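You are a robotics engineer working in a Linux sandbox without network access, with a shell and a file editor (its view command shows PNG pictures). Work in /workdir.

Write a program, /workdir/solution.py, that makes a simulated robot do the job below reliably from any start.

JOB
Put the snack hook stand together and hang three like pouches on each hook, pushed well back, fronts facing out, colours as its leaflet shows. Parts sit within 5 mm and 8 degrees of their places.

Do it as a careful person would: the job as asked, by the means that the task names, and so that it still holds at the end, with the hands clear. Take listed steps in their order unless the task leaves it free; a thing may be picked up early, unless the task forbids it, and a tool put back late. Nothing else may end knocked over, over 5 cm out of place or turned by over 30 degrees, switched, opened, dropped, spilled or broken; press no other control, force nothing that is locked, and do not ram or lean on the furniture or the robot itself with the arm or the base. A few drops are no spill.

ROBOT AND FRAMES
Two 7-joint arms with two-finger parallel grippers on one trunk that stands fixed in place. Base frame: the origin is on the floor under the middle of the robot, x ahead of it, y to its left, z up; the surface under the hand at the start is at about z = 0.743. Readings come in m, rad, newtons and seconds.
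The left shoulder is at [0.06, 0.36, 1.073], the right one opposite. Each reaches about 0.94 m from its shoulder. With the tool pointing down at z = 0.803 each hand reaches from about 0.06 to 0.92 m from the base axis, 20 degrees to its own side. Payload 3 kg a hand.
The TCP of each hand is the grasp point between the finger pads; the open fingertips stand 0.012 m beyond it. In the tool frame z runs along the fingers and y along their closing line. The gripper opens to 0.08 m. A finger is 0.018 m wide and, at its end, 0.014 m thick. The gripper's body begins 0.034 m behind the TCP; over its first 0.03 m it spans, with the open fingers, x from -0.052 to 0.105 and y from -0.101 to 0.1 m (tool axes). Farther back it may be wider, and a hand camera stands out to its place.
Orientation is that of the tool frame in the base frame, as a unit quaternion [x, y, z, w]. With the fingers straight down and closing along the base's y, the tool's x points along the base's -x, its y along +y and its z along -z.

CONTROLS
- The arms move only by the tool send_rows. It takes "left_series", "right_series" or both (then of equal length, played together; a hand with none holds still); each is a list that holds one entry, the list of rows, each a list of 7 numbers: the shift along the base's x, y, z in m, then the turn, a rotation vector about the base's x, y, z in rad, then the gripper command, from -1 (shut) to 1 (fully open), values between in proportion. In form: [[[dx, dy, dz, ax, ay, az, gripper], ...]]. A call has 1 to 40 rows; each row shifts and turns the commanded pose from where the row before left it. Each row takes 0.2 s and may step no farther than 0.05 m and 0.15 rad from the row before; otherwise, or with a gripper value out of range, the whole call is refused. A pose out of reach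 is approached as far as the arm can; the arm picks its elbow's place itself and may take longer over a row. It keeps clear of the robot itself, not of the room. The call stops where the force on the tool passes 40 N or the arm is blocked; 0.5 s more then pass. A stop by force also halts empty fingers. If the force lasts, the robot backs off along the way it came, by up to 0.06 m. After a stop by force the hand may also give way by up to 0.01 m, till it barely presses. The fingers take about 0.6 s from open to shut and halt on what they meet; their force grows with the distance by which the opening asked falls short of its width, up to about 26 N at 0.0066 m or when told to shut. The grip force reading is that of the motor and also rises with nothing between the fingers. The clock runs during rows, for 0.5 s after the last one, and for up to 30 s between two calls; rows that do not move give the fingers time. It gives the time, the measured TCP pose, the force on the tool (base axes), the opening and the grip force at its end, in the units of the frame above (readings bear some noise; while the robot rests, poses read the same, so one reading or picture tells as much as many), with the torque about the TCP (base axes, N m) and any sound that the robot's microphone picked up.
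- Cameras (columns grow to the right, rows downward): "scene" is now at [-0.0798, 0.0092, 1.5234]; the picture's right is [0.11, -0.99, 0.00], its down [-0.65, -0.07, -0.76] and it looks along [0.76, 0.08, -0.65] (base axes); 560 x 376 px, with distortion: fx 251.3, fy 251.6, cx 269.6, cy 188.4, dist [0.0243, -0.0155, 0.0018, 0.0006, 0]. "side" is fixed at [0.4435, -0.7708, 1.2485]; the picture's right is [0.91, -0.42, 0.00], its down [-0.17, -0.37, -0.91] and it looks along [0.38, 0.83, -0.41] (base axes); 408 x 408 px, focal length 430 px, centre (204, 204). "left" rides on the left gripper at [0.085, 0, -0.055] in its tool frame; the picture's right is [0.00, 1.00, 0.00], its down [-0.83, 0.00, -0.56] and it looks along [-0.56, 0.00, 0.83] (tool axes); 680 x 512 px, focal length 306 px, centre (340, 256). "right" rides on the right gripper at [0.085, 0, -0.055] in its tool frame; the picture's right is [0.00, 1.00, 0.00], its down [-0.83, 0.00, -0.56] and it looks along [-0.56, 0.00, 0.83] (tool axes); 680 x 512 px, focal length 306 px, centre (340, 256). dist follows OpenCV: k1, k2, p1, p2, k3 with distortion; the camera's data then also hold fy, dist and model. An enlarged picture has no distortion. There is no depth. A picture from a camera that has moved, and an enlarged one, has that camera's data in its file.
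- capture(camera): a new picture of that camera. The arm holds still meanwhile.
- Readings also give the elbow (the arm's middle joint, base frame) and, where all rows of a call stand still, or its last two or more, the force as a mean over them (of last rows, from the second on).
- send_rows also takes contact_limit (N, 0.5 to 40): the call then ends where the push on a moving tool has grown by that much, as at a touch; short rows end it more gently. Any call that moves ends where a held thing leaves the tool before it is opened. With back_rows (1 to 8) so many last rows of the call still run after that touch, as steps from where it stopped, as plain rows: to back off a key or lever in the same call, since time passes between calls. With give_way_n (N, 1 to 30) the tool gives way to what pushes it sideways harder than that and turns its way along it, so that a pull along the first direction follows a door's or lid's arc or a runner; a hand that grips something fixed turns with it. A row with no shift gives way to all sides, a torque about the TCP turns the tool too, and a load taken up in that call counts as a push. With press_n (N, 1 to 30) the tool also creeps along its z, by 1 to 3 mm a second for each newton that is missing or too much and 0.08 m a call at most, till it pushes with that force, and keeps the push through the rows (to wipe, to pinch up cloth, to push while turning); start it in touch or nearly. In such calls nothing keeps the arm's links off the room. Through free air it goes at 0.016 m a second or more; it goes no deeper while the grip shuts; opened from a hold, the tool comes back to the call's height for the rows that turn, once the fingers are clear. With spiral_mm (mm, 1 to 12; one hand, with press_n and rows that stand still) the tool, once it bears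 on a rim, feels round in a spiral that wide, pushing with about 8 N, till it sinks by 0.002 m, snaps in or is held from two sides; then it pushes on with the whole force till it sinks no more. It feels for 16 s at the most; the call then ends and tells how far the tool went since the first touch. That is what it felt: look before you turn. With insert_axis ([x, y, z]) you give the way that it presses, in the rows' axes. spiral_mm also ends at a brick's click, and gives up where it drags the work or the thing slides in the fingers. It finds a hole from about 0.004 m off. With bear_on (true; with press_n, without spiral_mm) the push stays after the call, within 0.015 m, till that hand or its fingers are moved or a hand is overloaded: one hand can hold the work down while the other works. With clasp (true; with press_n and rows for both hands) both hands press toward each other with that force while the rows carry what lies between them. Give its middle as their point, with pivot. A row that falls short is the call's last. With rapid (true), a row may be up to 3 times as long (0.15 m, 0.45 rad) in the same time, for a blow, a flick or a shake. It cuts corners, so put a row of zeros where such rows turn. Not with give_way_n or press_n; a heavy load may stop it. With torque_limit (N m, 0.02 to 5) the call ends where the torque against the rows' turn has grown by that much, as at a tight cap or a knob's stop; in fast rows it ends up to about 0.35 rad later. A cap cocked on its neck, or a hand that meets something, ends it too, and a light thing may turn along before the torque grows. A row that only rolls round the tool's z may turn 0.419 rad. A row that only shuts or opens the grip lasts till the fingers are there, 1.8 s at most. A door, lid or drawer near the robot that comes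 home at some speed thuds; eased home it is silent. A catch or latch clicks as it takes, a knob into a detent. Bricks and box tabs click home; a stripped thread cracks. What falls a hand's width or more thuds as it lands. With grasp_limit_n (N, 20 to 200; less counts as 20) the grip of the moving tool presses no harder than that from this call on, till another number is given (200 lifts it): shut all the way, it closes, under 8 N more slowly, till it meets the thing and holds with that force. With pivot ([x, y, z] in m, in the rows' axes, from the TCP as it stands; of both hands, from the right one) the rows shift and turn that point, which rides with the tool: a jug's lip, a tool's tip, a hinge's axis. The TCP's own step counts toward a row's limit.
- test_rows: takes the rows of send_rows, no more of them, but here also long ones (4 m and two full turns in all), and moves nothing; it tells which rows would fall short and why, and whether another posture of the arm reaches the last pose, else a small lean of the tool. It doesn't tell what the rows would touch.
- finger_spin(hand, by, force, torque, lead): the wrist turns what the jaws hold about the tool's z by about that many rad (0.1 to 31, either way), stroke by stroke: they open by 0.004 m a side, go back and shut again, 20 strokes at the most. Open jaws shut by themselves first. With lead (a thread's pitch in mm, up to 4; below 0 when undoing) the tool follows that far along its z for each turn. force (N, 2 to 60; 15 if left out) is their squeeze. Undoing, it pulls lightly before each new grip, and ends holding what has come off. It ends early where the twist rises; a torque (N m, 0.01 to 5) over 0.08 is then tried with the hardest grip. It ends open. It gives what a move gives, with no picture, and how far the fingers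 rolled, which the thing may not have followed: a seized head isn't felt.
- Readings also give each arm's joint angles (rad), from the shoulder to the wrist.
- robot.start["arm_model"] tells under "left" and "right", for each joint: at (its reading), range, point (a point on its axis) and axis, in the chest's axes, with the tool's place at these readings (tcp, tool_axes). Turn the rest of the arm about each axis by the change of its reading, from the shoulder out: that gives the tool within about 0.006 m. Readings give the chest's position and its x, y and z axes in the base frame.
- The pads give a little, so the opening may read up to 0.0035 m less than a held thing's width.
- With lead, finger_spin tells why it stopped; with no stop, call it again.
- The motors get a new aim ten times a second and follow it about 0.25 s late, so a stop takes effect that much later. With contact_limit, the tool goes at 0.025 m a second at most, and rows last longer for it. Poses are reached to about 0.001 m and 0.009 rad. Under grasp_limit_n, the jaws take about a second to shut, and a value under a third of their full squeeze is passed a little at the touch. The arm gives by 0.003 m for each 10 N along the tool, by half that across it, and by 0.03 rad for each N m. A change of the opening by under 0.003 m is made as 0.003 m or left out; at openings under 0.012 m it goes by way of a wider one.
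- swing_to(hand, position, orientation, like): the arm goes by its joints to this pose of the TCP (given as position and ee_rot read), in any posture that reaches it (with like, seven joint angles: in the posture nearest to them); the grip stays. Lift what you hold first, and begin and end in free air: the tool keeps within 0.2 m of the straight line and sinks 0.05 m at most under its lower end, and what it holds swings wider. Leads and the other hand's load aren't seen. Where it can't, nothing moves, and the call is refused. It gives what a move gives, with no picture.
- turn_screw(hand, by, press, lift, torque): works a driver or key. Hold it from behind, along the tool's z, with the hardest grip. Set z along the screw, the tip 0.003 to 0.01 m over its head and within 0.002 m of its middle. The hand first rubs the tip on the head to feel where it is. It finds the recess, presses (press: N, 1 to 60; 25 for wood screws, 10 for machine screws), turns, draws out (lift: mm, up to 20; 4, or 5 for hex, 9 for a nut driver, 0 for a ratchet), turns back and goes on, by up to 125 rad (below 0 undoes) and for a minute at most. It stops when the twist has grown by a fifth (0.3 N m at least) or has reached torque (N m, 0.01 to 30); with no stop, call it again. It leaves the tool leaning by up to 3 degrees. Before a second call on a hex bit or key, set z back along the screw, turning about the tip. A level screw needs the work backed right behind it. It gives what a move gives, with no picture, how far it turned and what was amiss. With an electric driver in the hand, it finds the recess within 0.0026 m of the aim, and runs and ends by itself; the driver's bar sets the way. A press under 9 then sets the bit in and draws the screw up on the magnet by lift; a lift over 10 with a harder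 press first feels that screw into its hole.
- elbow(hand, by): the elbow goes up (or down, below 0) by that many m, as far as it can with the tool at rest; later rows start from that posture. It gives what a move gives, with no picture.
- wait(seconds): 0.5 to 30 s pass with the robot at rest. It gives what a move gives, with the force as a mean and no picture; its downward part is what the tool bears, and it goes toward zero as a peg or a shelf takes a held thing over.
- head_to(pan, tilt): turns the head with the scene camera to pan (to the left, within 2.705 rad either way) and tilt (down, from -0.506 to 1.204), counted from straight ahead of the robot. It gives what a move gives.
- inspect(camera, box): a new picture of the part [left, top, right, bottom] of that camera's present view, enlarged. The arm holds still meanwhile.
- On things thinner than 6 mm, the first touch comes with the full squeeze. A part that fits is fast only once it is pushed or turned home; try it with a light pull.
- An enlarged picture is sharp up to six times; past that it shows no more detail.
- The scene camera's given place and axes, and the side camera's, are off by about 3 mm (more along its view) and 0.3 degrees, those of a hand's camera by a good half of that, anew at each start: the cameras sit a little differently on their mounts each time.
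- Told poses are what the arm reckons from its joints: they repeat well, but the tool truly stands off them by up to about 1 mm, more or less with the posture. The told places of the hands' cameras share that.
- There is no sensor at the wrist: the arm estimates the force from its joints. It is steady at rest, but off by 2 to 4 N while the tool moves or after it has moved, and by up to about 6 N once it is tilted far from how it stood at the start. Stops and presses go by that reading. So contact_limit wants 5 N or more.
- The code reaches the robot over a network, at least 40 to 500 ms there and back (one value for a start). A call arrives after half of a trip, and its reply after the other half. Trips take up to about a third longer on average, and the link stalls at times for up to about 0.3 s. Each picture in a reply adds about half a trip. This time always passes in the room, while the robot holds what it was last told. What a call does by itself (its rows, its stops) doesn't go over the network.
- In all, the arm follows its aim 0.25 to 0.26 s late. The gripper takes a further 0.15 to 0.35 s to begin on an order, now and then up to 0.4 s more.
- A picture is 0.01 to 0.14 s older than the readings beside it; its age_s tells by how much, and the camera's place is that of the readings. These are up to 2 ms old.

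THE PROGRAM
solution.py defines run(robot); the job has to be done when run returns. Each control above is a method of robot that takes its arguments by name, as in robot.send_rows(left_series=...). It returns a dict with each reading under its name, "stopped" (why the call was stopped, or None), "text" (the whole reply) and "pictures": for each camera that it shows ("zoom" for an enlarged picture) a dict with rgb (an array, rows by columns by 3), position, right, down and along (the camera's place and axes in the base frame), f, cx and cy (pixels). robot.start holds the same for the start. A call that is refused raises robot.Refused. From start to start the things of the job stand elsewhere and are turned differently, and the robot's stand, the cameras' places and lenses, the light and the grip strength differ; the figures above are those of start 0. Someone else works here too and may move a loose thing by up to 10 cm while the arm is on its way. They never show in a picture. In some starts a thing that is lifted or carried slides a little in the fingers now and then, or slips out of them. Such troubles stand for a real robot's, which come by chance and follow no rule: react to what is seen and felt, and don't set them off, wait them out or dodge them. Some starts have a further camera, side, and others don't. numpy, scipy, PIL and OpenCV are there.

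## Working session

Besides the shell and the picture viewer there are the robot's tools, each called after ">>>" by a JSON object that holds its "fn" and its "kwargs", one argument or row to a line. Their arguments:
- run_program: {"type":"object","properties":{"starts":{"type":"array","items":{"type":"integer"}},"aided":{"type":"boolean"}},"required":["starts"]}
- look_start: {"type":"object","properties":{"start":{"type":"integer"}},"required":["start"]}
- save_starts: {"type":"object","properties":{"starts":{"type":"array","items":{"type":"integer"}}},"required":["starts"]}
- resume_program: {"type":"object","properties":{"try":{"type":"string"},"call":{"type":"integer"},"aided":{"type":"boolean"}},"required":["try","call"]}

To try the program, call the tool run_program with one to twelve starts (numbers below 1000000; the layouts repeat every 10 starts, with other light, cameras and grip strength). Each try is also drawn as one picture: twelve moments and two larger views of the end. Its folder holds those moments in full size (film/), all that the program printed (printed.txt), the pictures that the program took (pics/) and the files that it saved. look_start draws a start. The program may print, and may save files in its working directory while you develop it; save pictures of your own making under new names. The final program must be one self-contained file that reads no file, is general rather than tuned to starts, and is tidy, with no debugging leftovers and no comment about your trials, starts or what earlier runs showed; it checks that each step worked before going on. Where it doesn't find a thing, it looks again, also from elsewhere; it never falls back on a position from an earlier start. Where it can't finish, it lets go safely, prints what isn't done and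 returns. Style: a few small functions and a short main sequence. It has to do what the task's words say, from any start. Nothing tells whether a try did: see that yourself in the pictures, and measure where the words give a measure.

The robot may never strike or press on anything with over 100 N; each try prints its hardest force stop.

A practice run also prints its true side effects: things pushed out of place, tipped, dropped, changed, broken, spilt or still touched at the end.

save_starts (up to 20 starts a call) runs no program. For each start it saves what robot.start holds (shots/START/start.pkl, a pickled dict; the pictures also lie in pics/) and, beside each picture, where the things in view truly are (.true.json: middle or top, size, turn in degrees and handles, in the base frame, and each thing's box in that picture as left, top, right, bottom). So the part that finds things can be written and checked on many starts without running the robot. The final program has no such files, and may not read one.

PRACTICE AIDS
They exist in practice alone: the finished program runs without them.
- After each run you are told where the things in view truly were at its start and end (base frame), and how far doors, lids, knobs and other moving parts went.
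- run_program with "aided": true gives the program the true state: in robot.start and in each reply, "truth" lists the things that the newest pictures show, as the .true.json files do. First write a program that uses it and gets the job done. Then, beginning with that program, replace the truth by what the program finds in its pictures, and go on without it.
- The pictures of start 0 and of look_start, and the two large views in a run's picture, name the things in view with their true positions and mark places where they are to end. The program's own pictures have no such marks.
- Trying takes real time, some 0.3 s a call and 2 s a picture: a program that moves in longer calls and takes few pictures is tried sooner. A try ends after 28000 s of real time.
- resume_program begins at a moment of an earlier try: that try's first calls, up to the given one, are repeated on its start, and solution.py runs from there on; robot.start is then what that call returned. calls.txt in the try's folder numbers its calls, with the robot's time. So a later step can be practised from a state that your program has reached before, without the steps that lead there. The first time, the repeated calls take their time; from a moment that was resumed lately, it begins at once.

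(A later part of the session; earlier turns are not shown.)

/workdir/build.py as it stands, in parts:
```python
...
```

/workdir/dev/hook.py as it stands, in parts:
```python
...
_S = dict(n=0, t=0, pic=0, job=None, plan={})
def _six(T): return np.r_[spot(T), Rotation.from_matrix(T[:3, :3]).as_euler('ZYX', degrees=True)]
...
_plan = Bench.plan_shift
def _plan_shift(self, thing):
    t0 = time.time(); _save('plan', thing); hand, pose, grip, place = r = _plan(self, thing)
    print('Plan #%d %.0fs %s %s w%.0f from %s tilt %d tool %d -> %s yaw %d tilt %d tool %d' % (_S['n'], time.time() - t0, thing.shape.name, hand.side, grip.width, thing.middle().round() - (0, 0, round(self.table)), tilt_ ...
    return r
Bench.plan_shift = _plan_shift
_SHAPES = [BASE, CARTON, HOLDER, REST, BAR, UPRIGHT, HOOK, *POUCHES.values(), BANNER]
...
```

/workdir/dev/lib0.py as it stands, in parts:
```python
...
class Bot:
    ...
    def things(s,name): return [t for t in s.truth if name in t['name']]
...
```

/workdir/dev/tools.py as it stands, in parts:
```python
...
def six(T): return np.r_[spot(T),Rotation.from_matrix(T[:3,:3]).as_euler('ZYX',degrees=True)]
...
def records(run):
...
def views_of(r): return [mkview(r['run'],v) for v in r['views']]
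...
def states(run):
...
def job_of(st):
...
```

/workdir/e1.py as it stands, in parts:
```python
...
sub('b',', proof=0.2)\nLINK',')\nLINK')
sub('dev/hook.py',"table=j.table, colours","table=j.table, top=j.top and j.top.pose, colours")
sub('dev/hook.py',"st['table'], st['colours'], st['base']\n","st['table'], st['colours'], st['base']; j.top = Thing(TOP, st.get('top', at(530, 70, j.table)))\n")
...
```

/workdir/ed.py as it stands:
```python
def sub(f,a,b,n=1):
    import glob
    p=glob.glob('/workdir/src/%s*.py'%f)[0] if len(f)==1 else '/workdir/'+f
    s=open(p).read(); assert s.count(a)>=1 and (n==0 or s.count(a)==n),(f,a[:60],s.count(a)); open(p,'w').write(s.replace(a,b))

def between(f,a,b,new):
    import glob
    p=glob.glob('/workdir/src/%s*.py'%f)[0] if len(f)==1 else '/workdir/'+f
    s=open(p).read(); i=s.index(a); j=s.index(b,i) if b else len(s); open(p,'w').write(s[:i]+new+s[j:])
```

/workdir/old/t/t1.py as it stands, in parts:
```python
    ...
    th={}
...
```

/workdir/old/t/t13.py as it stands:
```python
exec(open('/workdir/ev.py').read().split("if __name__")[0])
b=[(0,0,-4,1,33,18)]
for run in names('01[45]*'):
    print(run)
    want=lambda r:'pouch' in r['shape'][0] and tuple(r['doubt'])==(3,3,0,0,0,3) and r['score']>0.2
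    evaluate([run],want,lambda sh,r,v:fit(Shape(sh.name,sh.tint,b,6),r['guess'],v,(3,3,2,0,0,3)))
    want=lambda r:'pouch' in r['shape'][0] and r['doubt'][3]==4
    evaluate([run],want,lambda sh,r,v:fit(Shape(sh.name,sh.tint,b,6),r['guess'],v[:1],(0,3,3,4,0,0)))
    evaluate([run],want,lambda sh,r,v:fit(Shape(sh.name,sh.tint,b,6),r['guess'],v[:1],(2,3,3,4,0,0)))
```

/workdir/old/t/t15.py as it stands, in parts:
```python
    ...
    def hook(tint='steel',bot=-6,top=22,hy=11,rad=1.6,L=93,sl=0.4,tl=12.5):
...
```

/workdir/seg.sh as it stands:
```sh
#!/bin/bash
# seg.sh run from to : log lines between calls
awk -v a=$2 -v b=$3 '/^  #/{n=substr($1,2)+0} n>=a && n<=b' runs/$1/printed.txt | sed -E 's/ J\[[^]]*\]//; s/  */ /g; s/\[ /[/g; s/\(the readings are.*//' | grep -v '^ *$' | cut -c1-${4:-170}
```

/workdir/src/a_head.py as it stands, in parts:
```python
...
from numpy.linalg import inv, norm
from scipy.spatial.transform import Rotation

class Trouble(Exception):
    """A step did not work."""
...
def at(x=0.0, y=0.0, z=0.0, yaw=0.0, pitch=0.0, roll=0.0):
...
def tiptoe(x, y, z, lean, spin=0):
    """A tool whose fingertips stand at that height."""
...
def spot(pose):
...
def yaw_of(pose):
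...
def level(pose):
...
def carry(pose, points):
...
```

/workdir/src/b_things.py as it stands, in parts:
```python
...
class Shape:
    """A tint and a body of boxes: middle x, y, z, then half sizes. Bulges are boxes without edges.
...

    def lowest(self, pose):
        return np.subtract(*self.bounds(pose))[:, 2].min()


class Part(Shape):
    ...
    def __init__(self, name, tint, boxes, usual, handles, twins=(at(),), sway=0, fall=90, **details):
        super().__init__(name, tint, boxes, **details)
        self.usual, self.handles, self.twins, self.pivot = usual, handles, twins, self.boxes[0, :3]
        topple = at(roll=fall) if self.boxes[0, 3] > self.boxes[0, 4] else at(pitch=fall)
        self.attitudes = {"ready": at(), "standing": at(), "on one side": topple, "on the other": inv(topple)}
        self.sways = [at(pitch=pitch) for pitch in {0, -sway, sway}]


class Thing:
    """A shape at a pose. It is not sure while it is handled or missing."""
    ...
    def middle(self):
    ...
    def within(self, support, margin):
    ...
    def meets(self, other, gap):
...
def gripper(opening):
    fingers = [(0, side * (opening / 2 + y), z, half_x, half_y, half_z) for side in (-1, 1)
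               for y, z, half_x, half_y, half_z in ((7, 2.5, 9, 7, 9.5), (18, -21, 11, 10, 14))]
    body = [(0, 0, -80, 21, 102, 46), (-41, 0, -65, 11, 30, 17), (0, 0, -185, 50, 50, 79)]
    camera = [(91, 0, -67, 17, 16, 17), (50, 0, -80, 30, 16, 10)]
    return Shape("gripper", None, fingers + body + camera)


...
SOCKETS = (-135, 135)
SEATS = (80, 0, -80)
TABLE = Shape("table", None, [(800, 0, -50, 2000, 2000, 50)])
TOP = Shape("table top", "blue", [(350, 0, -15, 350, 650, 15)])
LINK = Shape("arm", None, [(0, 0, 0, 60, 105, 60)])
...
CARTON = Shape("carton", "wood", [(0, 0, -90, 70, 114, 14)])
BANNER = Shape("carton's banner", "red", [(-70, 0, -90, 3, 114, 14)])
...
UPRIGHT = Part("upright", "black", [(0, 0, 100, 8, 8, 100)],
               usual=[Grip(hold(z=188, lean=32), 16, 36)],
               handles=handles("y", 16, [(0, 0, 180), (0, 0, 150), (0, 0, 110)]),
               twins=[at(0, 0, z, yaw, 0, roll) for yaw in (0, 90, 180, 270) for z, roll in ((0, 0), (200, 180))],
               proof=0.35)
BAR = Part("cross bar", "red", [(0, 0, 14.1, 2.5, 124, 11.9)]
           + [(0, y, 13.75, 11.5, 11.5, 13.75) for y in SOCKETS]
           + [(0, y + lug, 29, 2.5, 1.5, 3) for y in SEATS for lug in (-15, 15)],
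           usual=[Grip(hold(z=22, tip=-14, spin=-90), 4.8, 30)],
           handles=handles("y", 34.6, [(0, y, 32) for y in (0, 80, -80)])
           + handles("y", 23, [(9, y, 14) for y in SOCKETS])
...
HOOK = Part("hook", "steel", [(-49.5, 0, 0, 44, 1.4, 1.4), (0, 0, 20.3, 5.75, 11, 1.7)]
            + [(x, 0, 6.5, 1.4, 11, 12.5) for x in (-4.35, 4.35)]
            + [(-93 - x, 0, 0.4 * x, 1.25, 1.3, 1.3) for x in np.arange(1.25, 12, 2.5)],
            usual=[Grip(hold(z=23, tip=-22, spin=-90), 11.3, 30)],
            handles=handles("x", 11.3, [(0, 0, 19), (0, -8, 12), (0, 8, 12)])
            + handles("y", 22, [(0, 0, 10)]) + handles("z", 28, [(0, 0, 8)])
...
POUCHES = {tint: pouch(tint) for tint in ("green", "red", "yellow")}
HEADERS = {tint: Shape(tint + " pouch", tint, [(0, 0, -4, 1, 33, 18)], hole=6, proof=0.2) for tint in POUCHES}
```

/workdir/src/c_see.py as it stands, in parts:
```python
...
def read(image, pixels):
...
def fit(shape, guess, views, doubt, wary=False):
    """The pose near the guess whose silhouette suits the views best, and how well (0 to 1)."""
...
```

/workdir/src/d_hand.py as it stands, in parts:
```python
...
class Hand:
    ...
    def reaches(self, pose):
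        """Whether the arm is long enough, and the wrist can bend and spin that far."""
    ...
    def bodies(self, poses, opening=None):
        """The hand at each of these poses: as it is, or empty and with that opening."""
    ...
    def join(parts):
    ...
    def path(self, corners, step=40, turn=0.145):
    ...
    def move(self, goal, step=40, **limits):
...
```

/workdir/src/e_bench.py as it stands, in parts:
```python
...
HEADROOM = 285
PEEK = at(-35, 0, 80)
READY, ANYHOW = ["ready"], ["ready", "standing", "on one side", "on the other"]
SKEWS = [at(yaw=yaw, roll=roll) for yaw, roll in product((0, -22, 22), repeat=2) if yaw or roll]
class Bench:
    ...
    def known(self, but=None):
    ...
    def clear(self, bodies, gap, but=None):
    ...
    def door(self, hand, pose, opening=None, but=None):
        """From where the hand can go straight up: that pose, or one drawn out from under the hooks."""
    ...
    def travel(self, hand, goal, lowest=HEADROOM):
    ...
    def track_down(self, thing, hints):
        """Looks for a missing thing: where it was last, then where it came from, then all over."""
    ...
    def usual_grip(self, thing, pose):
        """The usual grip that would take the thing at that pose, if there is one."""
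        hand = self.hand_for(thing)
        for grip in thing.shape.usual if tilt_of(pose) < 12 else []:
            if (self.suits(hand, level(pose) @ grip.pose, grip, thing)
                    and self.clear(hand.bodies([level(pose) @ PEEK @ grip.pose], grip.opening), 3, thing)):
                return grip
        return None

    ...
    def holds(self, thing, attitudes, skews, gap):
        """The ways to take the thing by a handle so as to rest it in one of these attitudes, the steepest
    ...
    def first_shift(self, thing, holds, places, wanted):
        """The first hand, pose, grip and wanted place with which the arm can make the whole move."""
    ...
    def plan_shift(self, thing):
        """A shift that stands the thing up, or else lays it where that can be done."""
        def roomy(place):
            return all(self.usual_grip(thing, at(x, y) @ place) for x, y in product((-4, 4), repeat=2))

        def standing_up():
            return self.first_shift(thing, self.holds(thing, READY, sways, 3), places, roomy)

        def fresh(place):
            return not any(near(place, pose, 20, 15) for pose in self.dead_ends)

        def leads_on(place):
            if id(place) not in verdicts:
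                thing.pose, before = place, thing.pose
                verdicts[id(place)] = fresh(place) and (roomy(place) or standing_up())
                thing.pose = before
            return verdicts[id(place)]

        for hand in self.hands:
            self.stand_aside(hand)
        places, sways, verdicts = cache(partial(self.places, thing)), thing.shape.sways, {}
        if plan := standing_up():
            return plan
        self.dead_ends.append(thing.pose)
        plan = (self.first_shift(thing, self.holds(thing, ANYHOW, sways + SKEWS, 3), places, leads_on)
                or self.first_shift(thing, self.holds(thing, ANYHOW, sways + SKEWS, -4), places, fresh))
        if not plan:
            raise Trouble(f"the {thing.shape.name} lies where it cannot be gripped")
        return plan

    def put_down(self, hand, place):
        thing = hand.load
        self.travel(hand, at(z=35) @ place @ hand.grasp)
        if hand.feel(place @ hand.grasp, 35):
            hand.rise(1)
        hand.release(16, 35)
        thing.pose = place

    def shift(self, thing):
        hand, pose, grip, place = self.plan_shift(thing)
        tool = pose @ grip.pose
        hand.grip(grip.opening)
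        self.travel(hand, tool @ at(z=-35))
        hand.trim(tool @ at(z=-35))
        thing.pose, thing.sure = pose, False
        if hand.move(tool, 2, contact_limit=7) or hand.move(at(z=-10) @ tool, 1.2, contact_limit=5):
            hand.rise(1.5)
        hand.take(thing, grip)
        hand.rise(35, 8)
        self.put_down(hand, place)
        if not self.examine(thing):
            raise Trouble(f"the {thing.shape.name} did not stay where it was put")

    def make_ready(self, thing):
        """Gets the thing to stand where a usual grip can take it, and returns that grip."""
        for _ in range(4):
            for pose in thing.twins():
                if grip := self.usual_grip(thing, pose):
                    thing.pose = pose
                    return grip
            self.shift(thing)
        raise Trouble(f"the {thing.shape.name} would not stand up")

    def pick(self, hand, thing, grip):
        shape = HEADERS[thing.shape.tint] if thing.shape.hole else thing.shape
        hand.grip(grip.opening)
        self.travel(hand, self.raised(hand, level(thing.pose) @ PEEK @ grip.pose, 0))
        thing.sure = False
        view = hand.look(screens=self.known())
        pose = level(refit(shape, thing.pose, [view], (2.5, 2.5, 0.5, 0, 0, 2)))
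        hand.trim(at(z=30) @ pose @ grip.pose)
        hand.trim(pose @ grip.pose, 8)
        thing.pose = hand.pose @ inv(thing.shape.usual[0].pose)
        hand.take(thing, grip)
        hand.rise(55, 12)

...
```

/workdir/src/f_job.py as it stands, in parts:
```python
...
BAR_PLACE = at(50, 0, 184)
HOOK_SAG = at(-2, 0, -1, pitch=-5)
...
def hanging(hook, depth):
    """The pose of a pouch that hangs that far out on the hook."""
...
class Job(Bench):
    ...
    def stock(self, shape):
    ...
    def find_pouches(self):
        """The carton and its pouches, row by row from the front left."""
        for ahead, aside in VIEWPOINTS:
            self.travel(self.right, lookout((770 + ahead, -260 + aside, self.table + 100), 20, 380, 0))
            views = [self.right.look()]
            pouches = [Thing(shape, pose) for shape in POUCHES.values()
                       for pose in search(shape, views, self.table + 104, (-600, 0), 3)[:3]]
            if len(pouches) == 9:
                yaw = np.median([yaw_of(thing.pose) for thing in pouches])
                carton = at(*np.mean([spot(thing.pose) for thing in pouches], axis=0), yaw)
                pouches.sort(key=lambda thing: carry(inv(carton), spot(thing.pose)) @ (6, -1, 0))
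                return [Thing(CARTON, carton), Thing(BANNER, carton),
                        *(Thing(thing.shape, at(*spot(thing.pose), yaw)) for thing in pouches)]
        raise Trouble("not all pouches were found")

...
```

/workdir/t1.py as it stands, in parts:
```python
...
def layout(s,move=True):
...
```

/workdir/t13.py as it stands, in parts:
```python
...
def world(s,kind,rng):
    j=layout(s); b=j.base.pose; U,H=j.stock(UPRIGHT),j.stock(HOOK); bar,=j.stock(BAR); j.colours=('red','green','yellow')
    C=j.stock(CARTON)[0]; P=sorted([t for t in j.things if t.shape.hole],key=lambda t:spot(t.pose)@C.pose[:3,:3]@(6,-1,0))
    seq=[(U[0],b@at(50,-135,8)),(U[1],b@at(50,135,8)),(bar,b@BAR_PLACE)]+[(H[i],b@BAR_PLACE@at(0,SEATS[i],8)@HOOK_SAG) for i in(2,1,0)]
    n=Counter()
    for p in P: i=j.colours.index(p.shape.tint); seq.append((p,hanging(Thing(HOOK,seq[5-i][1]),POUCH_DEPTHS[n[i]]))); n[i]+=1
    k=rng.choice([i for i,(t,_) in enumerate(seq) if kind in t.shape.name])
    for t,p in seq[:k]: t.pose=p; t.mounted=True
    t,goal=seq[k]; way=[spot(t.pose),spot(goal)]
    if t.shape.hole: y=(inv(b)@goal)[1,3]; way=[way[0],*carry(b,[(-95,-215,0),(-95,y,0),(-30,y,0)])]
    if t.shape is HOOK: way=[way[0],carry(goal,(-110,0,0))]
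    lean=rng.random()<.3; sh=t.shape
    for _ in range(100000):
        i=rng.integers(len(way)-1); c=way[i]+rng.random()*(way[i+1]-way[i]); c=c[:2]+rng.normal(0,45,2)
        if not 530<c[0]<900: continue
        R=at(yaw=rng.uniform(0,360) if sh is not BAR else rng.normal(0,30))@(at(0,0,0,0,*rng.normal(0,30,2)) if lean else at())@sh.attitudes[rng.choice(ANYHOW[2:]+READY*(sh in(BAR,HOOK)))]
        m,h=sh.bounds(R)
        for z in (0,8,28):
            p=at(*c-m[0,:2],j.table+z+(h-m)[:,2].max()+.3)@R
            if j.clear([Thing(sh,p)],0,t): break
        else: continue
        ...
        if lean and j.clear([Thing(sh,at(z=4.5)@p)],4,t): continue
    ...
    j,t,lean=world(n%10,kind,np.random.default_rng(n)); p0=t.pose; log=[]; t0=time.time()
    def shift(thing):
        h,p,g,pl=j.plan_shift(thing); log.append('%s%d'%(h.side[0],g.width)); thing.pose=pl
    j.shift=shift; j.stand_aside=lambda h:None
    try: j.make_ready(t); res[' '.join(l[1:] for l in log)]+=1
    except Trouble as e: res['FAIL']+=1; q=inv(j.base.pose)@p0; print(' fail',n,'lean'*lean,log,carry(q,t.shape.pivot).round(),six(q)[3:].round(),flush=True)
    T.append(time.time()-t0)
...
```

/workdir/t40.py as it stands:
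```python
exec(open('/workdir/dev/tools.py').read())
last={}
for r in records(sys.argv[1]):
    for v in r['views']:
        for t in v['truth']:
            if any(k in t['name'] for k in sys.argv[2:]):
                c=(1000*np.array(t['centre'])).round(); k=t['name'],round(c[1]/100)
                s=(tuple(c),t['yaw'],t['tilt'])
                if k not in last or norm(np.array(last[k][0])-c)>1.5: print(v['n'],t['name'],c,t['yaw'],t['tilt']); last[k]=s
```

View /workdir/v/a.png

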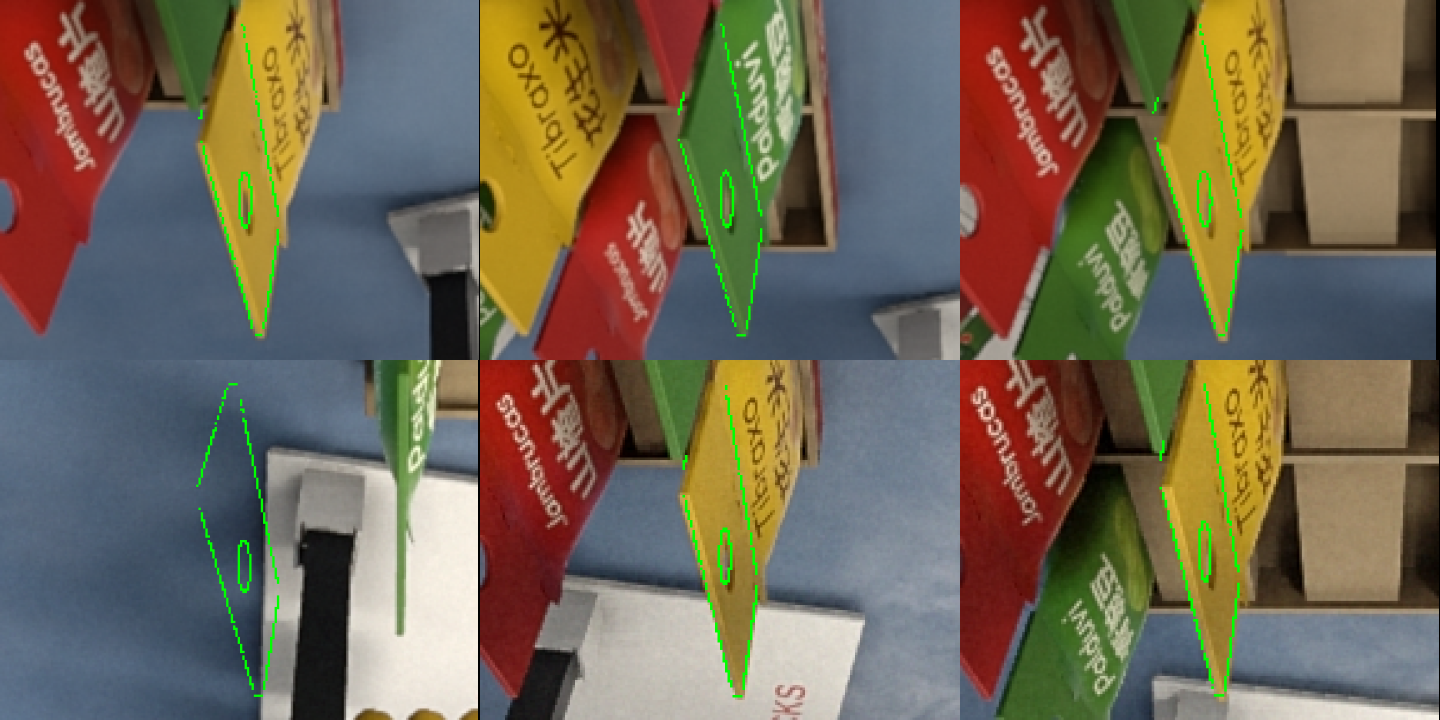

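```bash
cd /workdir && python t40.py 038_start103 "pea snack" | head -8; grep -E "^RANK.* search [a-z]* pouch" runs/038_start103/printed.txt; python - <<'E'
exec(open('/workdir/dev/tools.py').read())
for r in records('038_start103'):
    if r['kind']=='ranked' and 'green' in r['shape'][0] and r['who'][-1]=='search':
        for p,s in r['found']: print(six(p),round(s,2))
E
cat > t45.py <<'E'
exec(open('/workdir/dev/tools.py').read())
from collections import defaultdict
S=defaultdict(list)
V={'old':lambda t:HEADERS[t],
   'noedge':lambda t:Shape('h',t,[(0,0,-4,1,33,18)],hole=6,bulges=[(0,0,-50,1.2,33,32)]),
   'full':lambda t:POUCHES[t]}
for run in sum((names(p) for p in sys.argv[1:]),[]):
    for r in records(run):
        if r['kind']!='fit' or 'pouch' not in r['shape'][0] or r['who'][-1] not in('pick','thread') or not r['truths']: continue
        W=views_of(r); t=min(r['truths'],key=lambda t:norm(spot(t[0]-r['pose'])))
        if norm(spot(t[0]-r['pose']))>20: continue
        for k,f in V.items():
            p,s=fit(f(r['shape'][1]),r['guess'],W,r['doubt']); S[r['who'][-1],k].append([*six(inv(t[0])@p)[:4],s])
for k,L in sorted(S.items()):
    L=np.array(L); print(k,len(L)); print(np.percentile(L,[0,5,50,95,100],axis=0).T[[0,1,2,4]])
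E
python t45.py '038*' '037*'
```

```text
2 pea snack pouch [ 694. -189.  806.] -73.0 0
2 pea snack pouch [ 768. -243.  806.] -73.0 0
2 pea snack pouch [779. -87. 806.] -73.0 0
5 pea snack pouch [ 694. -189.  806.] -73.0 0
5 pea snack pouch [ 768. -243.  806.] -73.0 0
6 pea snack pouch [ 694. -189.  806.] -73.0 0
6 pea snack pouch [ 768. -243.  806.] -73.0 0
7 pea snack pouch [ 694. -189.  806.] -73.0 0
RANK 8 search green pouch 2s 0.74 0.68 0.42 0.40 0.39 at [ 766.5 -244.   849.2   13.9    0.     0. ] err[-1.8 -0.5  0.2 -3.1  0.   0. ] tilt 0
RANK 9 search red pouch 1s 0.77 0.68 0.60 0.50 0.44 at [ 713.3 -260.1  849.2   17.2    0.     0. ] err[-1.9 -0.6  0.2  0.2  0.   0. ] tilt 0
RANK 10 search yellow pouch 1s 0.71 0.54 0.45 0.44 0.36 at [ 672.5 -121.7  849.2   18.1    0.     0. ] err[-1.2 -2.4  0.2  1.1  0.   0. ] tilt 0
[ 766.46 -244.04  849.2    13.87    0.      0.  ] 0.74
[ 692.94 -188.52  849.2    16.66    0.      0.  ] 0.68
[ 702.63 -179.38  849.2    26.67    0.      0.  ] 0.42
[806.87 -55.52 849.2   28.02   0.     0.  ] 0.4
[790.07 -74.21 849.2   18.18   0.     0.  ] 0.39
[ 800.7  -101.94  849.2   -48.51    0.      0.  ] 0.13
[ 693.18 -147.54  849.2   -32.25    0.      0.  ] 0.1
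('pick', 'full') 184
[[-0.96 -0.21  0.84  2.1   2.74]
 [-9.   -5.57 -2.03  1.96  4.53]
 [-4.57 -1.42  0.15  1.38  1.81]
 [ 0.27  0.37  0.45  0.5   0.54]]
('pick', 'noedge') 184
[[-0.84 -0.11  0.96  2.19  2.79]
 [-9.64 -6.06 -2.27  0.7   3.32]
 [-4.68 -1.48 -0.02  1.16  1.6 ]
 [ 0.41  0.49  0.63  0.69  0.73]]
('pick', 'old') 184
[[-0.79 -0.1   0.94  2.22  2.99]
 [-9.52 -5.97 -2.32  0.96  3.34]
 [-4.77 -1.48  0.    1.18  1.62]
 [ 0.27  0.36  0.47  0.53  0.58]]
('thread', 'full') 185
[[-1.09  0.28  1.14  2.25  2.97]
 [-3.12 -1.87 -0.4   0.83  3.64]
 [-3.4  -2.67 -1.03  0.38  1.11]
 [ 0.6   0.64  0.75  0.8   0.91]]
('thread', 'noedge') 185
[[-1.09  0.28  1.14  2.25  2.97]
 [-3.18 -2.01 -0.56  0.57  3.58]
 [-3.39 -2.74 -1.05  0.38  1.14]
 [ 0.7   0.76  0.88  0.95  0.96]]
('thread', 'old') 185
[[-1.09  0.28  1.14  2.25  2.97]
 [-3.2  -2.02 -0.56  0.54  3.58]
 [-3.39 -2.72 -1.04  0.37  1.14]
 [ 0.49  0.53  0.61  0.66  0.71]]Traceback (most recent call last):
  File "/workdir/t40.py", line 9, in <module>
    if k not in last or norm(np.array(last[k][0])-c)>1.5: print(v['n'],t['name'],c,t['yaw'],t['tilt']); last[k]=s
                                                          ~~~~~^^^^^^^^^^^^^^^^^^^^^^^^^^^^^^^^^^^^^^^
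BrokenPipeError: [Errno 32] Broken pipe
```

```bash
cd /workdir && grep -E "^RANK.* sightings green" runs/038_start102/printed.txt | sed -n 3,5p; cat show.py; python show.py 3 "038_start102:$(grep -E "^RANK.* sightings green" runs/038_start102/printed.txt | sed -n 5p | cut -d' ' -f2)"
```

```text
RANK 112 sightings green pouch 2s 0.52 0.51 0.30 0.22 0.19 at [660.5 -47.4 782.9   1.8   0.9  87.7] errc[ 2.1 -0.4 -1.8] tilt 87/88 yaw -19/-33
RANK 113 sightings green pouch 3s 0.52 0.52 0.42 0.41 0.15 at [660.5 -47.4 783.    1.8   0.8  87.7] errc[ 2.1 -0.5 -1.8] tilt 87/88 yaw -18/-33
RANK 114 sightings green pouch 4s 0.52 0.51 0.42 0.40 0.15 at [660.5 -47.4 782.9   1.8   0.8  87.8] errc[ 2.1 -0.4 -1.7] tilt 87/88 yaw -18/-33
exec(open('/workdir/dev/tools.py').read())
# show.py cols run:id,id run:id ...
ims=[]
for a in sys.argv[2:]:
    run,ids=a.split(':'); R=records(run)
    for i in ids.split(','):
        full=i.endswith('f'); r=R[int(i.rstrip('f'))-1]; sh=Shape(*r['shape'])
        items=[(sh,r['pose'],(0,255,0))] if r['kind']=='fit' else [(sh,p,(0,255,0) if s>0.3 else (255,0,255)) for p,s in r['found']]
        for v in views_of(r): ims.append(cv2.resize(draw(v,items,1),(480,360),interpolation=cv2.INTER_AREA) if full else draw(v,items,1,(480,360)))
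sheet(ims,int(sys.argv[1]))
```

View /workdir/v/a.png

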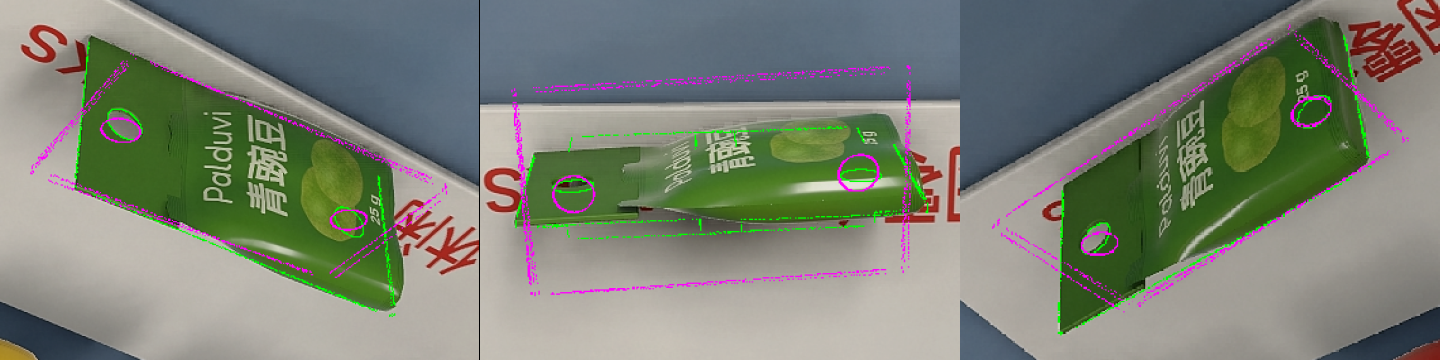

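```bash
cd /workdir && python - <<'E'
from ed import *
sub('b','''    body = [(0, 0, -80, 21, 102, 46), (-41, 0, -65, 11, 30, 17), (0, 0, -185, 50, 50, 79)]
''','''    body = [(0, 0, -70, 21, 102, 36), (0, 0, -113, 18, 92, 9), (-41, 0, -65, 11, 30, 17), (0, 0, -185, 50, 50, 79)]
''')
sub('b','''HEADERS = {tint: Shape(tint + " pouch", tint, [(0, 0, -4, 1, 33, 18)], hole=6, proof=0.2) for tint in POUCHES}''',
'''HEADERS = {tint: Shape(tint + " pouch", tint, [(0, 0, -4, 1, 33, 18)], hole=6, bulges=[(0, 0, -50, 1.2, 33, 32)])
           for tint in POUCHES}''')
sub('b','''SEATS = (80, 0, -80)
''','''SEATS = (80, 0, -80)
CELLS = [at(x, y) for x in (-55, 0, 55) for y in (-73, 0, 73)]
''')
sub('b','''    def lowest(self, pose):''','''    def peek(self, pose):
        """Where to hold the hand's grip for a last look before taking it."""
        return level(pose) @ (at(-60, 10, 80) if self.hole else at(-35, 0, 80))

    def lowest(self, pose):''') if 0 else None
sub('b','''        self.sways = [at(pitch=pitch) for pitch in {0, -sway, sway}]
''','''        self.sways = [at(pitch=pitch) for pitch in {0, -sway, sway}]
        self.peek = at(-60, 10, 80) if self.hole else at(-35, 0, 80)
''')
sub('e','PEEK = at(-35, 0, 80)\n','')
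sub('e','level(pose) @ PEEK @ grip.pose','level(pose) @ thing.shape.peek @ grip.pose')
sub('e','level(thing.pose) @ PEEK @ grip.pose','level(thing.pose) @ thing.shape.peek @ grip.pose')
between('f','            if len(pouches) == 9:','        raise Trouble("not all pouches','''            if len(pouches) == len(CELLS):
                spots = np.array([spot(thing.pose) for thing in pouches])
                carton = at(*spots.mean(0), np.median([yaw_of(thing.pose) for thing in pouches]))
                cells = np.array([spot(carton @ cell) for cell in CELLS])
                _, order = linear_sum_assignment(norm(cells[:, None] - spots, axis=2))
                carton = at(*np.median(spots[order] - cells, axis=0)) @ carton
                return [Thing(CARTON, carton), Thing(BANNER, carton),
                        *(Thing(pouches[index].shape, carton @ cell) for index, cell in zip(order, CELLS))]
''')
sub('f','row by row from the front left','row by row from the front right')
sub('a','from scipy.spatial','from scipy.optimize import linear_sum_assignment\nfrom scipy.spatial')
between('e','        plan = (self.first_shift(thing, self.holds(thing, ANYHOW','    def put_down','''        return (self.first_shift(thing, self.holds(thing, ANYHOW, sways + SKEWS, 3), places, leads_on)
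                or self.first_shift(thing, self.holds(thing, ANYHOW, sways + SKEWS, -4), places, fresh))

    def plan_stir(self, thing):
        """A hand and the ends of a stroke of its shut fingers across one end of the thing."""
        half = thing.shape.boxes[0, 3:]
        along = thing.pose[:3, half.argmax()] * half.max()
        crest = thing.middle() + (0, 0, half @ abs(thing.pose[2, :3]) - abs(along[2]) - 8)
        across = np.cross(along, (0, 0, 1)) / norm(along[:2])
        ways, ends = (sorted((it, -it), key=lambda it: it[0]) for it in (across, 0.7 * along))
        for way, end, lean, back, hand in product(ways, ends, (0, 18, 33), range(15, 70, 5), self.hands):
            start, goal = (tiptoe(*crest + end + reach * way, lean, yaw_of(self.base.pose)) for reach in (-back, 25))
            if (hand.reaches(start) and self.door(hand, start, 3) is not None
                    and self.clear(hand.bodies(hand.path([start, goal], 15), 3), 2, thing)
                    and Thing(thing.shape, at(*40 * way) @ thing.pose).within(self.top, 0)):
                return hand, start, goal
        raise Trouble(f"the {thing.shape.name} lies where it cannot be gripped")

    def stir(self, thing):
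        """Brushes a thing that no grip suits, so that it comes to lie differently."""
        hand, start, goal = self.plan_stir(thing)
        hand.grip(0)
        self.travel(hand, start)
        thing.sure = False
        hand.move(goal, 4, contact_limit=7)
        self.track_down(thing, [thing.pose])

''')
sub('e','''    def shift(self, thing):
        hand, pose, grip, place = self.plan_shift(thing)
''','''    def shift(self, thing, hand, pose, grip, place):
''')
sub('e','''            self.shift(thing)
''','''            if plan := self.plan_shift(thing):
                self.shift(thing, *plan)
            else:
                self.stir(thing)
''')
sub('dev/hook.py',"hand, pose, grip, place = r = _plan(self, thing)\n","r = _plan(self, thing)\n    if not r: print('Plan #%d STIR' % _S['n'], thing.shape.name, _six(inv(self.base.pose) @ thing.pose @ at(*thing.shape.pivot)).round()); return r\n    hand, pose, grip, place = r\n")
sub('t13.py',"""    def shift(thing):
        h,p,g,pl=j.plan_shift(thing); log.append('%s%d'%(h.side[0],g.width)); thing.pose=pl
    j.shift=shift;""","""    def shift(thing,h,p,g,pl): log.append('%s%d'%(h.side[0],g.width)); thing.pose=pl
    def stir(thing): h,a,b=j.plan_stir(thing); raise Trouble('stir %s %s'%(six(inv(j.base.pose)@a).round()[[0,1,2,4]],spot(inv(j.base.pose)@b).round()))
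    j.shift=shift; j.stir=stir;""")
sub('t13.py',"six(q)[3:].round(),flush","six(q)[3:].round(),e,flush")
sub('t13.py',"@sh.attitudes[rng.choice(ANYHOW[2:]+READY*(sh in(BAR,HOOK)))]","@sh.attitudes[rng.choice(ANYHOW[2:]+READY*(sh in(BAR,HOOK)))]\n        if edge: R=at(yaw=rng.normal(0,30),roll=rng.choice([90,-90]))")
sub('t13.py',"lean=rng.random()<.3; sh=t.shape","lean=rng.random()<.3; sh=t.shape; edge=sh.hole and not lean and rng.random()<.4")
E
python - <<'E'
exec(open('/workdir/t1.py').read())
for s in range(10):
    j=layout(s); C=j.stock(CARTON)[0]; P=[t for t in j.things if t.shape.hole]
    L=np.array([carry(inv(C.pose),spot(t.pose)) for t in P]); print(s,abs(L[:,:2]).max(0),end=' ')
    b=j.base.pose; u=j.stock(UPRIGHT); u[0].pose=b@at(50,-135,8); j.stock(BAR)[0].pose=b@BAR_PLACE; j.stock(HOOK)[2].pose=b@BAR_PLACE@at(0,-80,8)@HOOK_SAG
    j.things.append(Thing(POUCHES['red'],hanging(j.stock(HOOK)[2],61)))
    print([next((i for i,g in enumerate(t.shape.usual) if g is j.usual_grip(t,t.pose)),'X') for t in P])
E
(timeout 500 python t13.py 60 pouch > v/mc_pouch.txt 2>&1 &) ; python - <<'E'
exec(open('/workdir/dev/tools.py').read())
S=states('038_start102'); print([(s['n'],s['tag']) for s in S if s['n']>490][:6])
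st=[s for s in S if s['tag']=='plan'][1]; j=job_of(st); t=j.things[st['thing']]; h,a,b=j.plan_stir(t); print(h.side,six(a),six(b),j.table)
E
./seg.sh 038_start104 236 256 | grep -B8 -A1 missed; ./seg.sh 038_start105 163 174
```

```text
0 [56.08 74.04] [0, 0, 0, 0, 0, 0, 0, 0, 1]
1 [55.89 73.58] [0, 0, 0, 0, 0, 0, 0, 0, 0]
2 [55.27 73.51] [0, 0, 1, 0, 0, 0, 0, 0, 0]
3 [55.85 73.24] [0, 0, 0, 0, 0, 0, 0, 0, 0]
4 [55.37 73.15] [0, 0, 0, 0, 0, 0, 0, 0, 0]
5 [55.86 73.67] [0, 0, 0, 0, 0, 0, 0, 0, 0]
6 [55.48 73.49] [0, 0, 2, 0, 0, 0, 0, 0, 0]
7 [55.75 73.73] [0, 0, 0, 0, 0, 0, 0, 0, 0]
8 [55.26 73.48] [0, 0, 0, 0, 0, 0, 0, 0, 1]
9 [56.02 73.57] [0, 0, 2, 0, 0, 0, 0, 0, 0]
[(491, 'step'), (512, 'regroup'), (533, 'plan'), (534, 'regroup'), (538, 'plan'), (540, 'regroup')]
left [ 645.41  -44.78  822.78 -179.32   33.   -179.63] [ 685.39  -43.5   822.78 -179.32   33.   -179.63] 743.2
FIT 64 pick cross bar 0.81 at [617.4 599.2 730.2 -29.9 -0.6 -0.3] d [-0.3 -0.7 0.1 0.1 0. -0. ] err[-0.5 -2.3 -1.8 0.1 -0.6 -0.3] tilt 0
 #243 426s L fetch/pick/trim n5 p[616.4 599.2 782.1] F[-1.4 0.3 -1.6] w30.1 
 #244 427s L fetch/pick/trim n1 p[618.3 599.5 782.6] F[-0.3 -0.1 -1.1] w30.1 
 #245 428s L fetch/pick/trim n1 p[616.9 599.2 782.3] F[-0.1 0.2 -1.9] w30.1 
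 #246 430s L fetch/pick/trim n4 p[617.9 598.7 752.3] F[-1.8 -1.1 -0.8] w30.1 
 #247 431s L fetch/pick/trim n1 p[616.6 599.5 752.4] F[-2.6 -0.9 -2.2] w30.1 
 #248 432s L fetch/pick/trim n1 p[617.5 599. 751.8] F[-2.6 -0.5 -1.3] w30.1 
 #249 433s L pick/take/grip n3 p[617.5 599.1 752. ] F[-2.2 -0.3 -1. ] w0.0 
Trouble with the cross bar: the grasp missed the cross bar
Regroup #249
 #163 319s L _plan_shift/plan_shift/stand_aside n7 p[520.2 519.8 1098.2] F[-1.2 0.1 0.9] w79.9 
Plan #164 12s upright left w16 from [582. 149. 6.] tilt 89 tool 44 -> [620. 150.] yaw 0 tilt 0 tool 45
 #165 322s L make_ready/shift/grip n3 p[520. 519.6 1097.8] F[-0.7 0. 0.1] w38.4 
 #166 326s L make_ready/shift/travel n17 p[581. 45.5 1023. ] F[-0.4 -0.2 -0.6] w38.4 
 #167 329s L make_ready/shift/travel n6 p[581.2 45.3 783.7] F[-1. -0.2 -0.4] w38.4 
 #168 330s L make_ready/shift/trim n1 p[581.3 45. 782.6] F[-1.1 -0.5 0.2] w38.4 
 #169 334s L fetch/make_ready/shift n18 p[581.9 70.3 757.6] F[0.2 0.2 0.8] w38.4 
 #170 336s L fetch/make_ready/shift n8 p[580.8 69.8 752.5] F[0.3 0.2 1.4] w38.4 STOP touch 
 #171 336s L make_ready/shift/rise n1 p[580.8 70.3 753.6] F[-0.4 -0.7 0.5] w38.4 
 #172 338s L shift/take/grip n3 p[580.8 70.3 753.6] F[-0.3 -0.8 0.5] w0.0 
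Trouble with the right upright: the grasp missed the upright
Regroup #172
 #173 340s L free_fingers/release/grip n3 p[580.9 70.3 753.6] F[1.1 -1.5 -0.2] w25.8 
 #174 341s L free_fingers/release/rise n5 p[581.4 70. 789.1] F[-1.1 -0.4 -2. ] w25.8 
```

```bash
cd /workdir && python t40.py 038_start104 cross 2>/dev/null| head -6; cat > t46.py <<'E'
exec(open('/workdir/dev/tools.py').read())
S=states('038_start102')
st=[s for s in S if s['tag']=='plan'][1]; j=job_of(st); t=j.things[st['thing']]; h=j.left
for y in (-44,36):
 for lean in (10,18,26,33,40,48):
  row=[]
  for x in range(675,705,5):
    p=tiptoe(x,y,808,lean); B=list(h.bodies([p],3))
    hit={o.shape.name[:3]+('*' if o is t else '') for b in B for o in j.known() if b.meets(o,0)}
    hit2={o.shape.name[:3] for b in B for o in j.known(t) if b.meets(o,2)}
    row.append(','.join(hit|hit2) or ('ok' if j.door(h,p,3) is not None else 'nodoor'))
  print(y,lean,row)
E
python t46.py; sleep 200; cat v/mc_pouch.txt
```

```text
3 cross bar [846. 477. 748.] -81.0 0
164 cross bar [848. 475. 748.] -82.0 0
206 cross bar [619. 601. 748.] 60.0 0
255 cross bar [564. 626. 748.] 60.0 0
285 cross bar [761. 138. 969.] 98.0 0
292 cross bar [762. 138. 932.] 98.0 0
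-44 10 ['hoo,yel', 'hoo,yel', 'yel,hoo,red', 'yel,hoo,red', 'yel,hoo,red', 'yel,hoo,red']
-44 18 ['hoo', 'hoo', 'hoo,yel', 'hoo,yel', 'yel,hoo,red', 'yel,hoo,red']
-44 26 ['nodoor', 'hoo', 'hoo', 'hoo', 'hoo,yel', 'hoo,yel']
-44 33 ['nodoor', 'nodoor', 'nodoor', 'hoo', 'hoo', 'hoo']
-44 40 ['nodoor', 'nodoor', 'nodoor', 'nodoor', 'hoo', 'hoo']
-44 48 ['nodoor', 'nodoor', 'nodoor', 'nodoor', 'nodoor', 'nodoor']
36 10 ['hoo,red', 'hoo,red', 'gre,hoo,red', 'gre,hoo,red', 'gre,hoo,red', 'yel,gre,hoo,red']
36 18 ['hoo', 'hoo,red', 'hoo,red', 'gre,hoo,red', 'gre,hoo,red', 'gre,hoo,red']
36 26 ['nodoor', 'hoo', 'hoo', 'hoo,red', 'hoo,red', 'gre,hoo,red']
36 33 ['nodoor', 'nodoor', 'hoo', 'hoo', 'hoo', 'hoo']
36 40 ['nodoor', 'nodoor', 'nodoor', 'nodoor', 'hoo', 'hoo']
36 48 ['nodoor', 'nodoor', 'nodoor', 'nodoor', 'nodoor', 'nodoor']
 fail 1  [] [-55. -65.  41.] [14.  0. 90.] stir [-84. -31.  81.  33.] [-40. -20.  81.]
 fail 2 lean [] [-13.  69.  41.] [ 49. -61.  38.] the red pouch lies where it cannot be gripped
 fail 10 lean [] [-23. -32.  44.] [-118.   26.  -84.] stir [-49.   1.  77.  33.] [-70. -33.  77.]
 fail 12  [] [ -52. -117.   41.] [-11.   0. -90.] stir [ -80. -153.   81.   33.] [ -35. -161.   81.]
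 fail 16  [] [ -12. -181.   41.] [ 20.   0. -90.] stir [  15. -213.   81.   33.] [ -22. -227.   81.]
 fail 37  [] [-2. 11. 41.] [ 3.  0. 90.] the green pouch lies where it cannot be gripped
 fail 41  [] [-103.   47.   41.] [-38.   0. -90.] stir [-112.    3.   80.   18.] [-147.   31.   80.]
 fail 44 lean [] [  42. -174.   49.] [120.  38. 128.] the green pouch lies where it cannot be gripped
 fail 50  [] [43. 71. 18.] [-157.  -84. -180.] the red pouch lies where it cannot be gripped
 fail 56 lean [] [50. -3. 64.] [-34.  29. -15.] the red pouch lies where it cannot be gripped
pouch {'66 66': 15, 'FAIL': 10, '66': 14, '1': 19, '66 66 66': 2} time [2. 4. 4.]
```

```bash
cd /workdir && python - <<'E'
from ed import *
sub('e','(0, 18, 33), range(15, 70, 5)','range(0, 60, 11), range(15, 70, 5)')
sub('e','''            if (hand.reaches(start) and self.door(hand, start, 3) is not None
''','''            if (hand.reaches(start) and self.clear(hand.bodies([start], 3), 2)
                    and self.door(hand, start @ at(z=-25), 3) is not None
''')
sub('e','''        self.travel(hand, start)
        thing.sure = False
        hand.move(goal, 4, contact_limit=7)
''','''        self.travel(hand, start @ at(z=-25))
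        thing.sure = False
        for pose in (start, goal, goal @ at(z=-25)):
            hand.move(pose, 4, contact_limit=7)
''')
E
timeout 500 python t13.py 60 pouch; python build.py dev fails=1 resume=038_start102:512 until=7
```

```text
 fail 1  [] [-55. -65.  41.] [14.  0. 90.] stir [-45. -22.  81.  44.] [-89. -32.  81.]
 fail 2 lean [] [-13.  69.  41.] [ 49. -61.  38.] the red pouch lies where it cannot be gripped
 fail 10 lean [] [-23. -32.  44.] [-118.   26.  -84.] stir [-47.   6.  76.  44.] [-70. -33.  76.]
 fail 12  [] [ -52. -117.   41.] [-11.   0. -90.] stir [ -40. -160.   81.   22.] [ -84. -152.   81.]
 fail 16  [] [ -12. -181.   41.] [ 20.   0. -90.] stir [  -7. -136.   81.   44.] [ -49. -151.   81.]
 fail 37  [] [-2. 11. 41.] [ 3.  0. 90.] the green pouch lies where it cannot be gripped
 fail 41  [] [-103.   47.   41.] [-38.   0. -90.] stir [-112.    3.   78.    0.] [-147.   31.   78.]
 fail 44 lean [] [  42. -174.   49.] [120.  38. 128.] the green pouch lies where it cannot be gripped
 fail 50  [] [43. 71. 18.] [-157.  -84. -180.] the red pouch lies where it cannot be gripped
 fail 56 lean [] [50. -3. 64.] [-34.  29. -15.] the red pouch lies where it cannot be gripped
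pouch {'66 66': 15, 'FAIL': 10, '66': 14, '1': 19, '66 66 66': 2} time [2. 4. 5.]
resume pouch 7 green 0 regroup
1543 lines
```

>>> {"fn": "resume_program", "kwargs": {
  "try": "038_start102",
  "call": 512,
  "aided": true
}}

```text
start 102: the program ran to its end; ended at 1164 s after 179 calls; force stops 0; side effects: none; picture: runs/039_start102/film.png
truly, at the start (base frame, m): hook stand base middle [0.719, 0.016, 0.762], turned -89.0 degrees; square upright middle [0.813, 0.467, 0.855], turned -110.0 degrees; square upright middle [0.792, 0.41, 0.855], turned -110.0 degrees; cross bar middle [0.918, 0.356, 0.759], turned -84.0 degrees; display hook middle [0.751, 0.322, 0.776], turned -100.0 degrees; pea snack pouch middle [0.769, -0.284, 0.804], turned -115.0 degrees; pea snack pouch middle [0.787, -0.374, 0.804], turned -115.0 degrees; pea snack pouch middle [0.899, -0.265, 0.804], turned -115.0 degrees; display hook middle [0.743, 0.273, 0.776], turned -100.0 degrees; haw sweet pouch middle [0.738, -0.35, 0.804], turned -115.0 degrees; haw sweet pouch middle [0.849, -0.241, 0.804], turned -115.0 degrees; haw sweet pouch middle [0.868, -0.331, 0.804], turned -115.0 degrees; display hook middle [0.735, 0.224, 0.776], turned -100.0 degrees; peanut snack pouch middle [0.799, -0.218, 0.804], turned -115.0 degrees; peanut snack pouch middle [0.818, -0.307, 0.804], turned -115.0 degrees; peanut snack pouch middle [0.837, -0.397, 0.804], turned -115.0 degrees
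truly, at the end (base frame, m): hook stand base middle [0.719, 0.016, 0.762], turned -89.0 degrees; square upright middle [0.765, 0.151, 0.851], turned -89.0 degrees; square upright middle [0.768, -0.119, 0.851], turned -89.0 degrees; cross bar middle [0.764, 0.016, 0.943], turned 91.0 degrees; display hook middle [0.713, 0.095, 0.937], turned -89.0 degrees; pea snack pouch middle [0.739, 0.095, 0.885], turned -89.0 degrees; pea snack pouch middle [0.722, 0.097, 0.883], turned -89.0 degrees; pea snack pouch middle [0.704, 0.096, 0.881], turned -89.0 degrees; display hook middle [0.714, 0.015, 0.938], turned -89.0 degrees; haw sweet pouch middle [0.739, 0.018, 0.885], turned -90.0 degrees; haw sweet pouch middle [0.721, 0.017, 0.883], turned -89.0 degrees; haw sweet pouch middle [0.869, -0.331, 0.804], turned -115.0 degrees; display hook middle [0.715, -0.065, 0.938], turned -89.0 degrees; peanut snack pouch middle [0.74, -0.063, 0.885], turned -89.0 degrees; peanut snack pouch middle [0.722, -0.065, 0.883], turned -89.0 degrees; peanut snack pouch middle [0.837, -0.397, 0.804], turned -115.0 degrees
```

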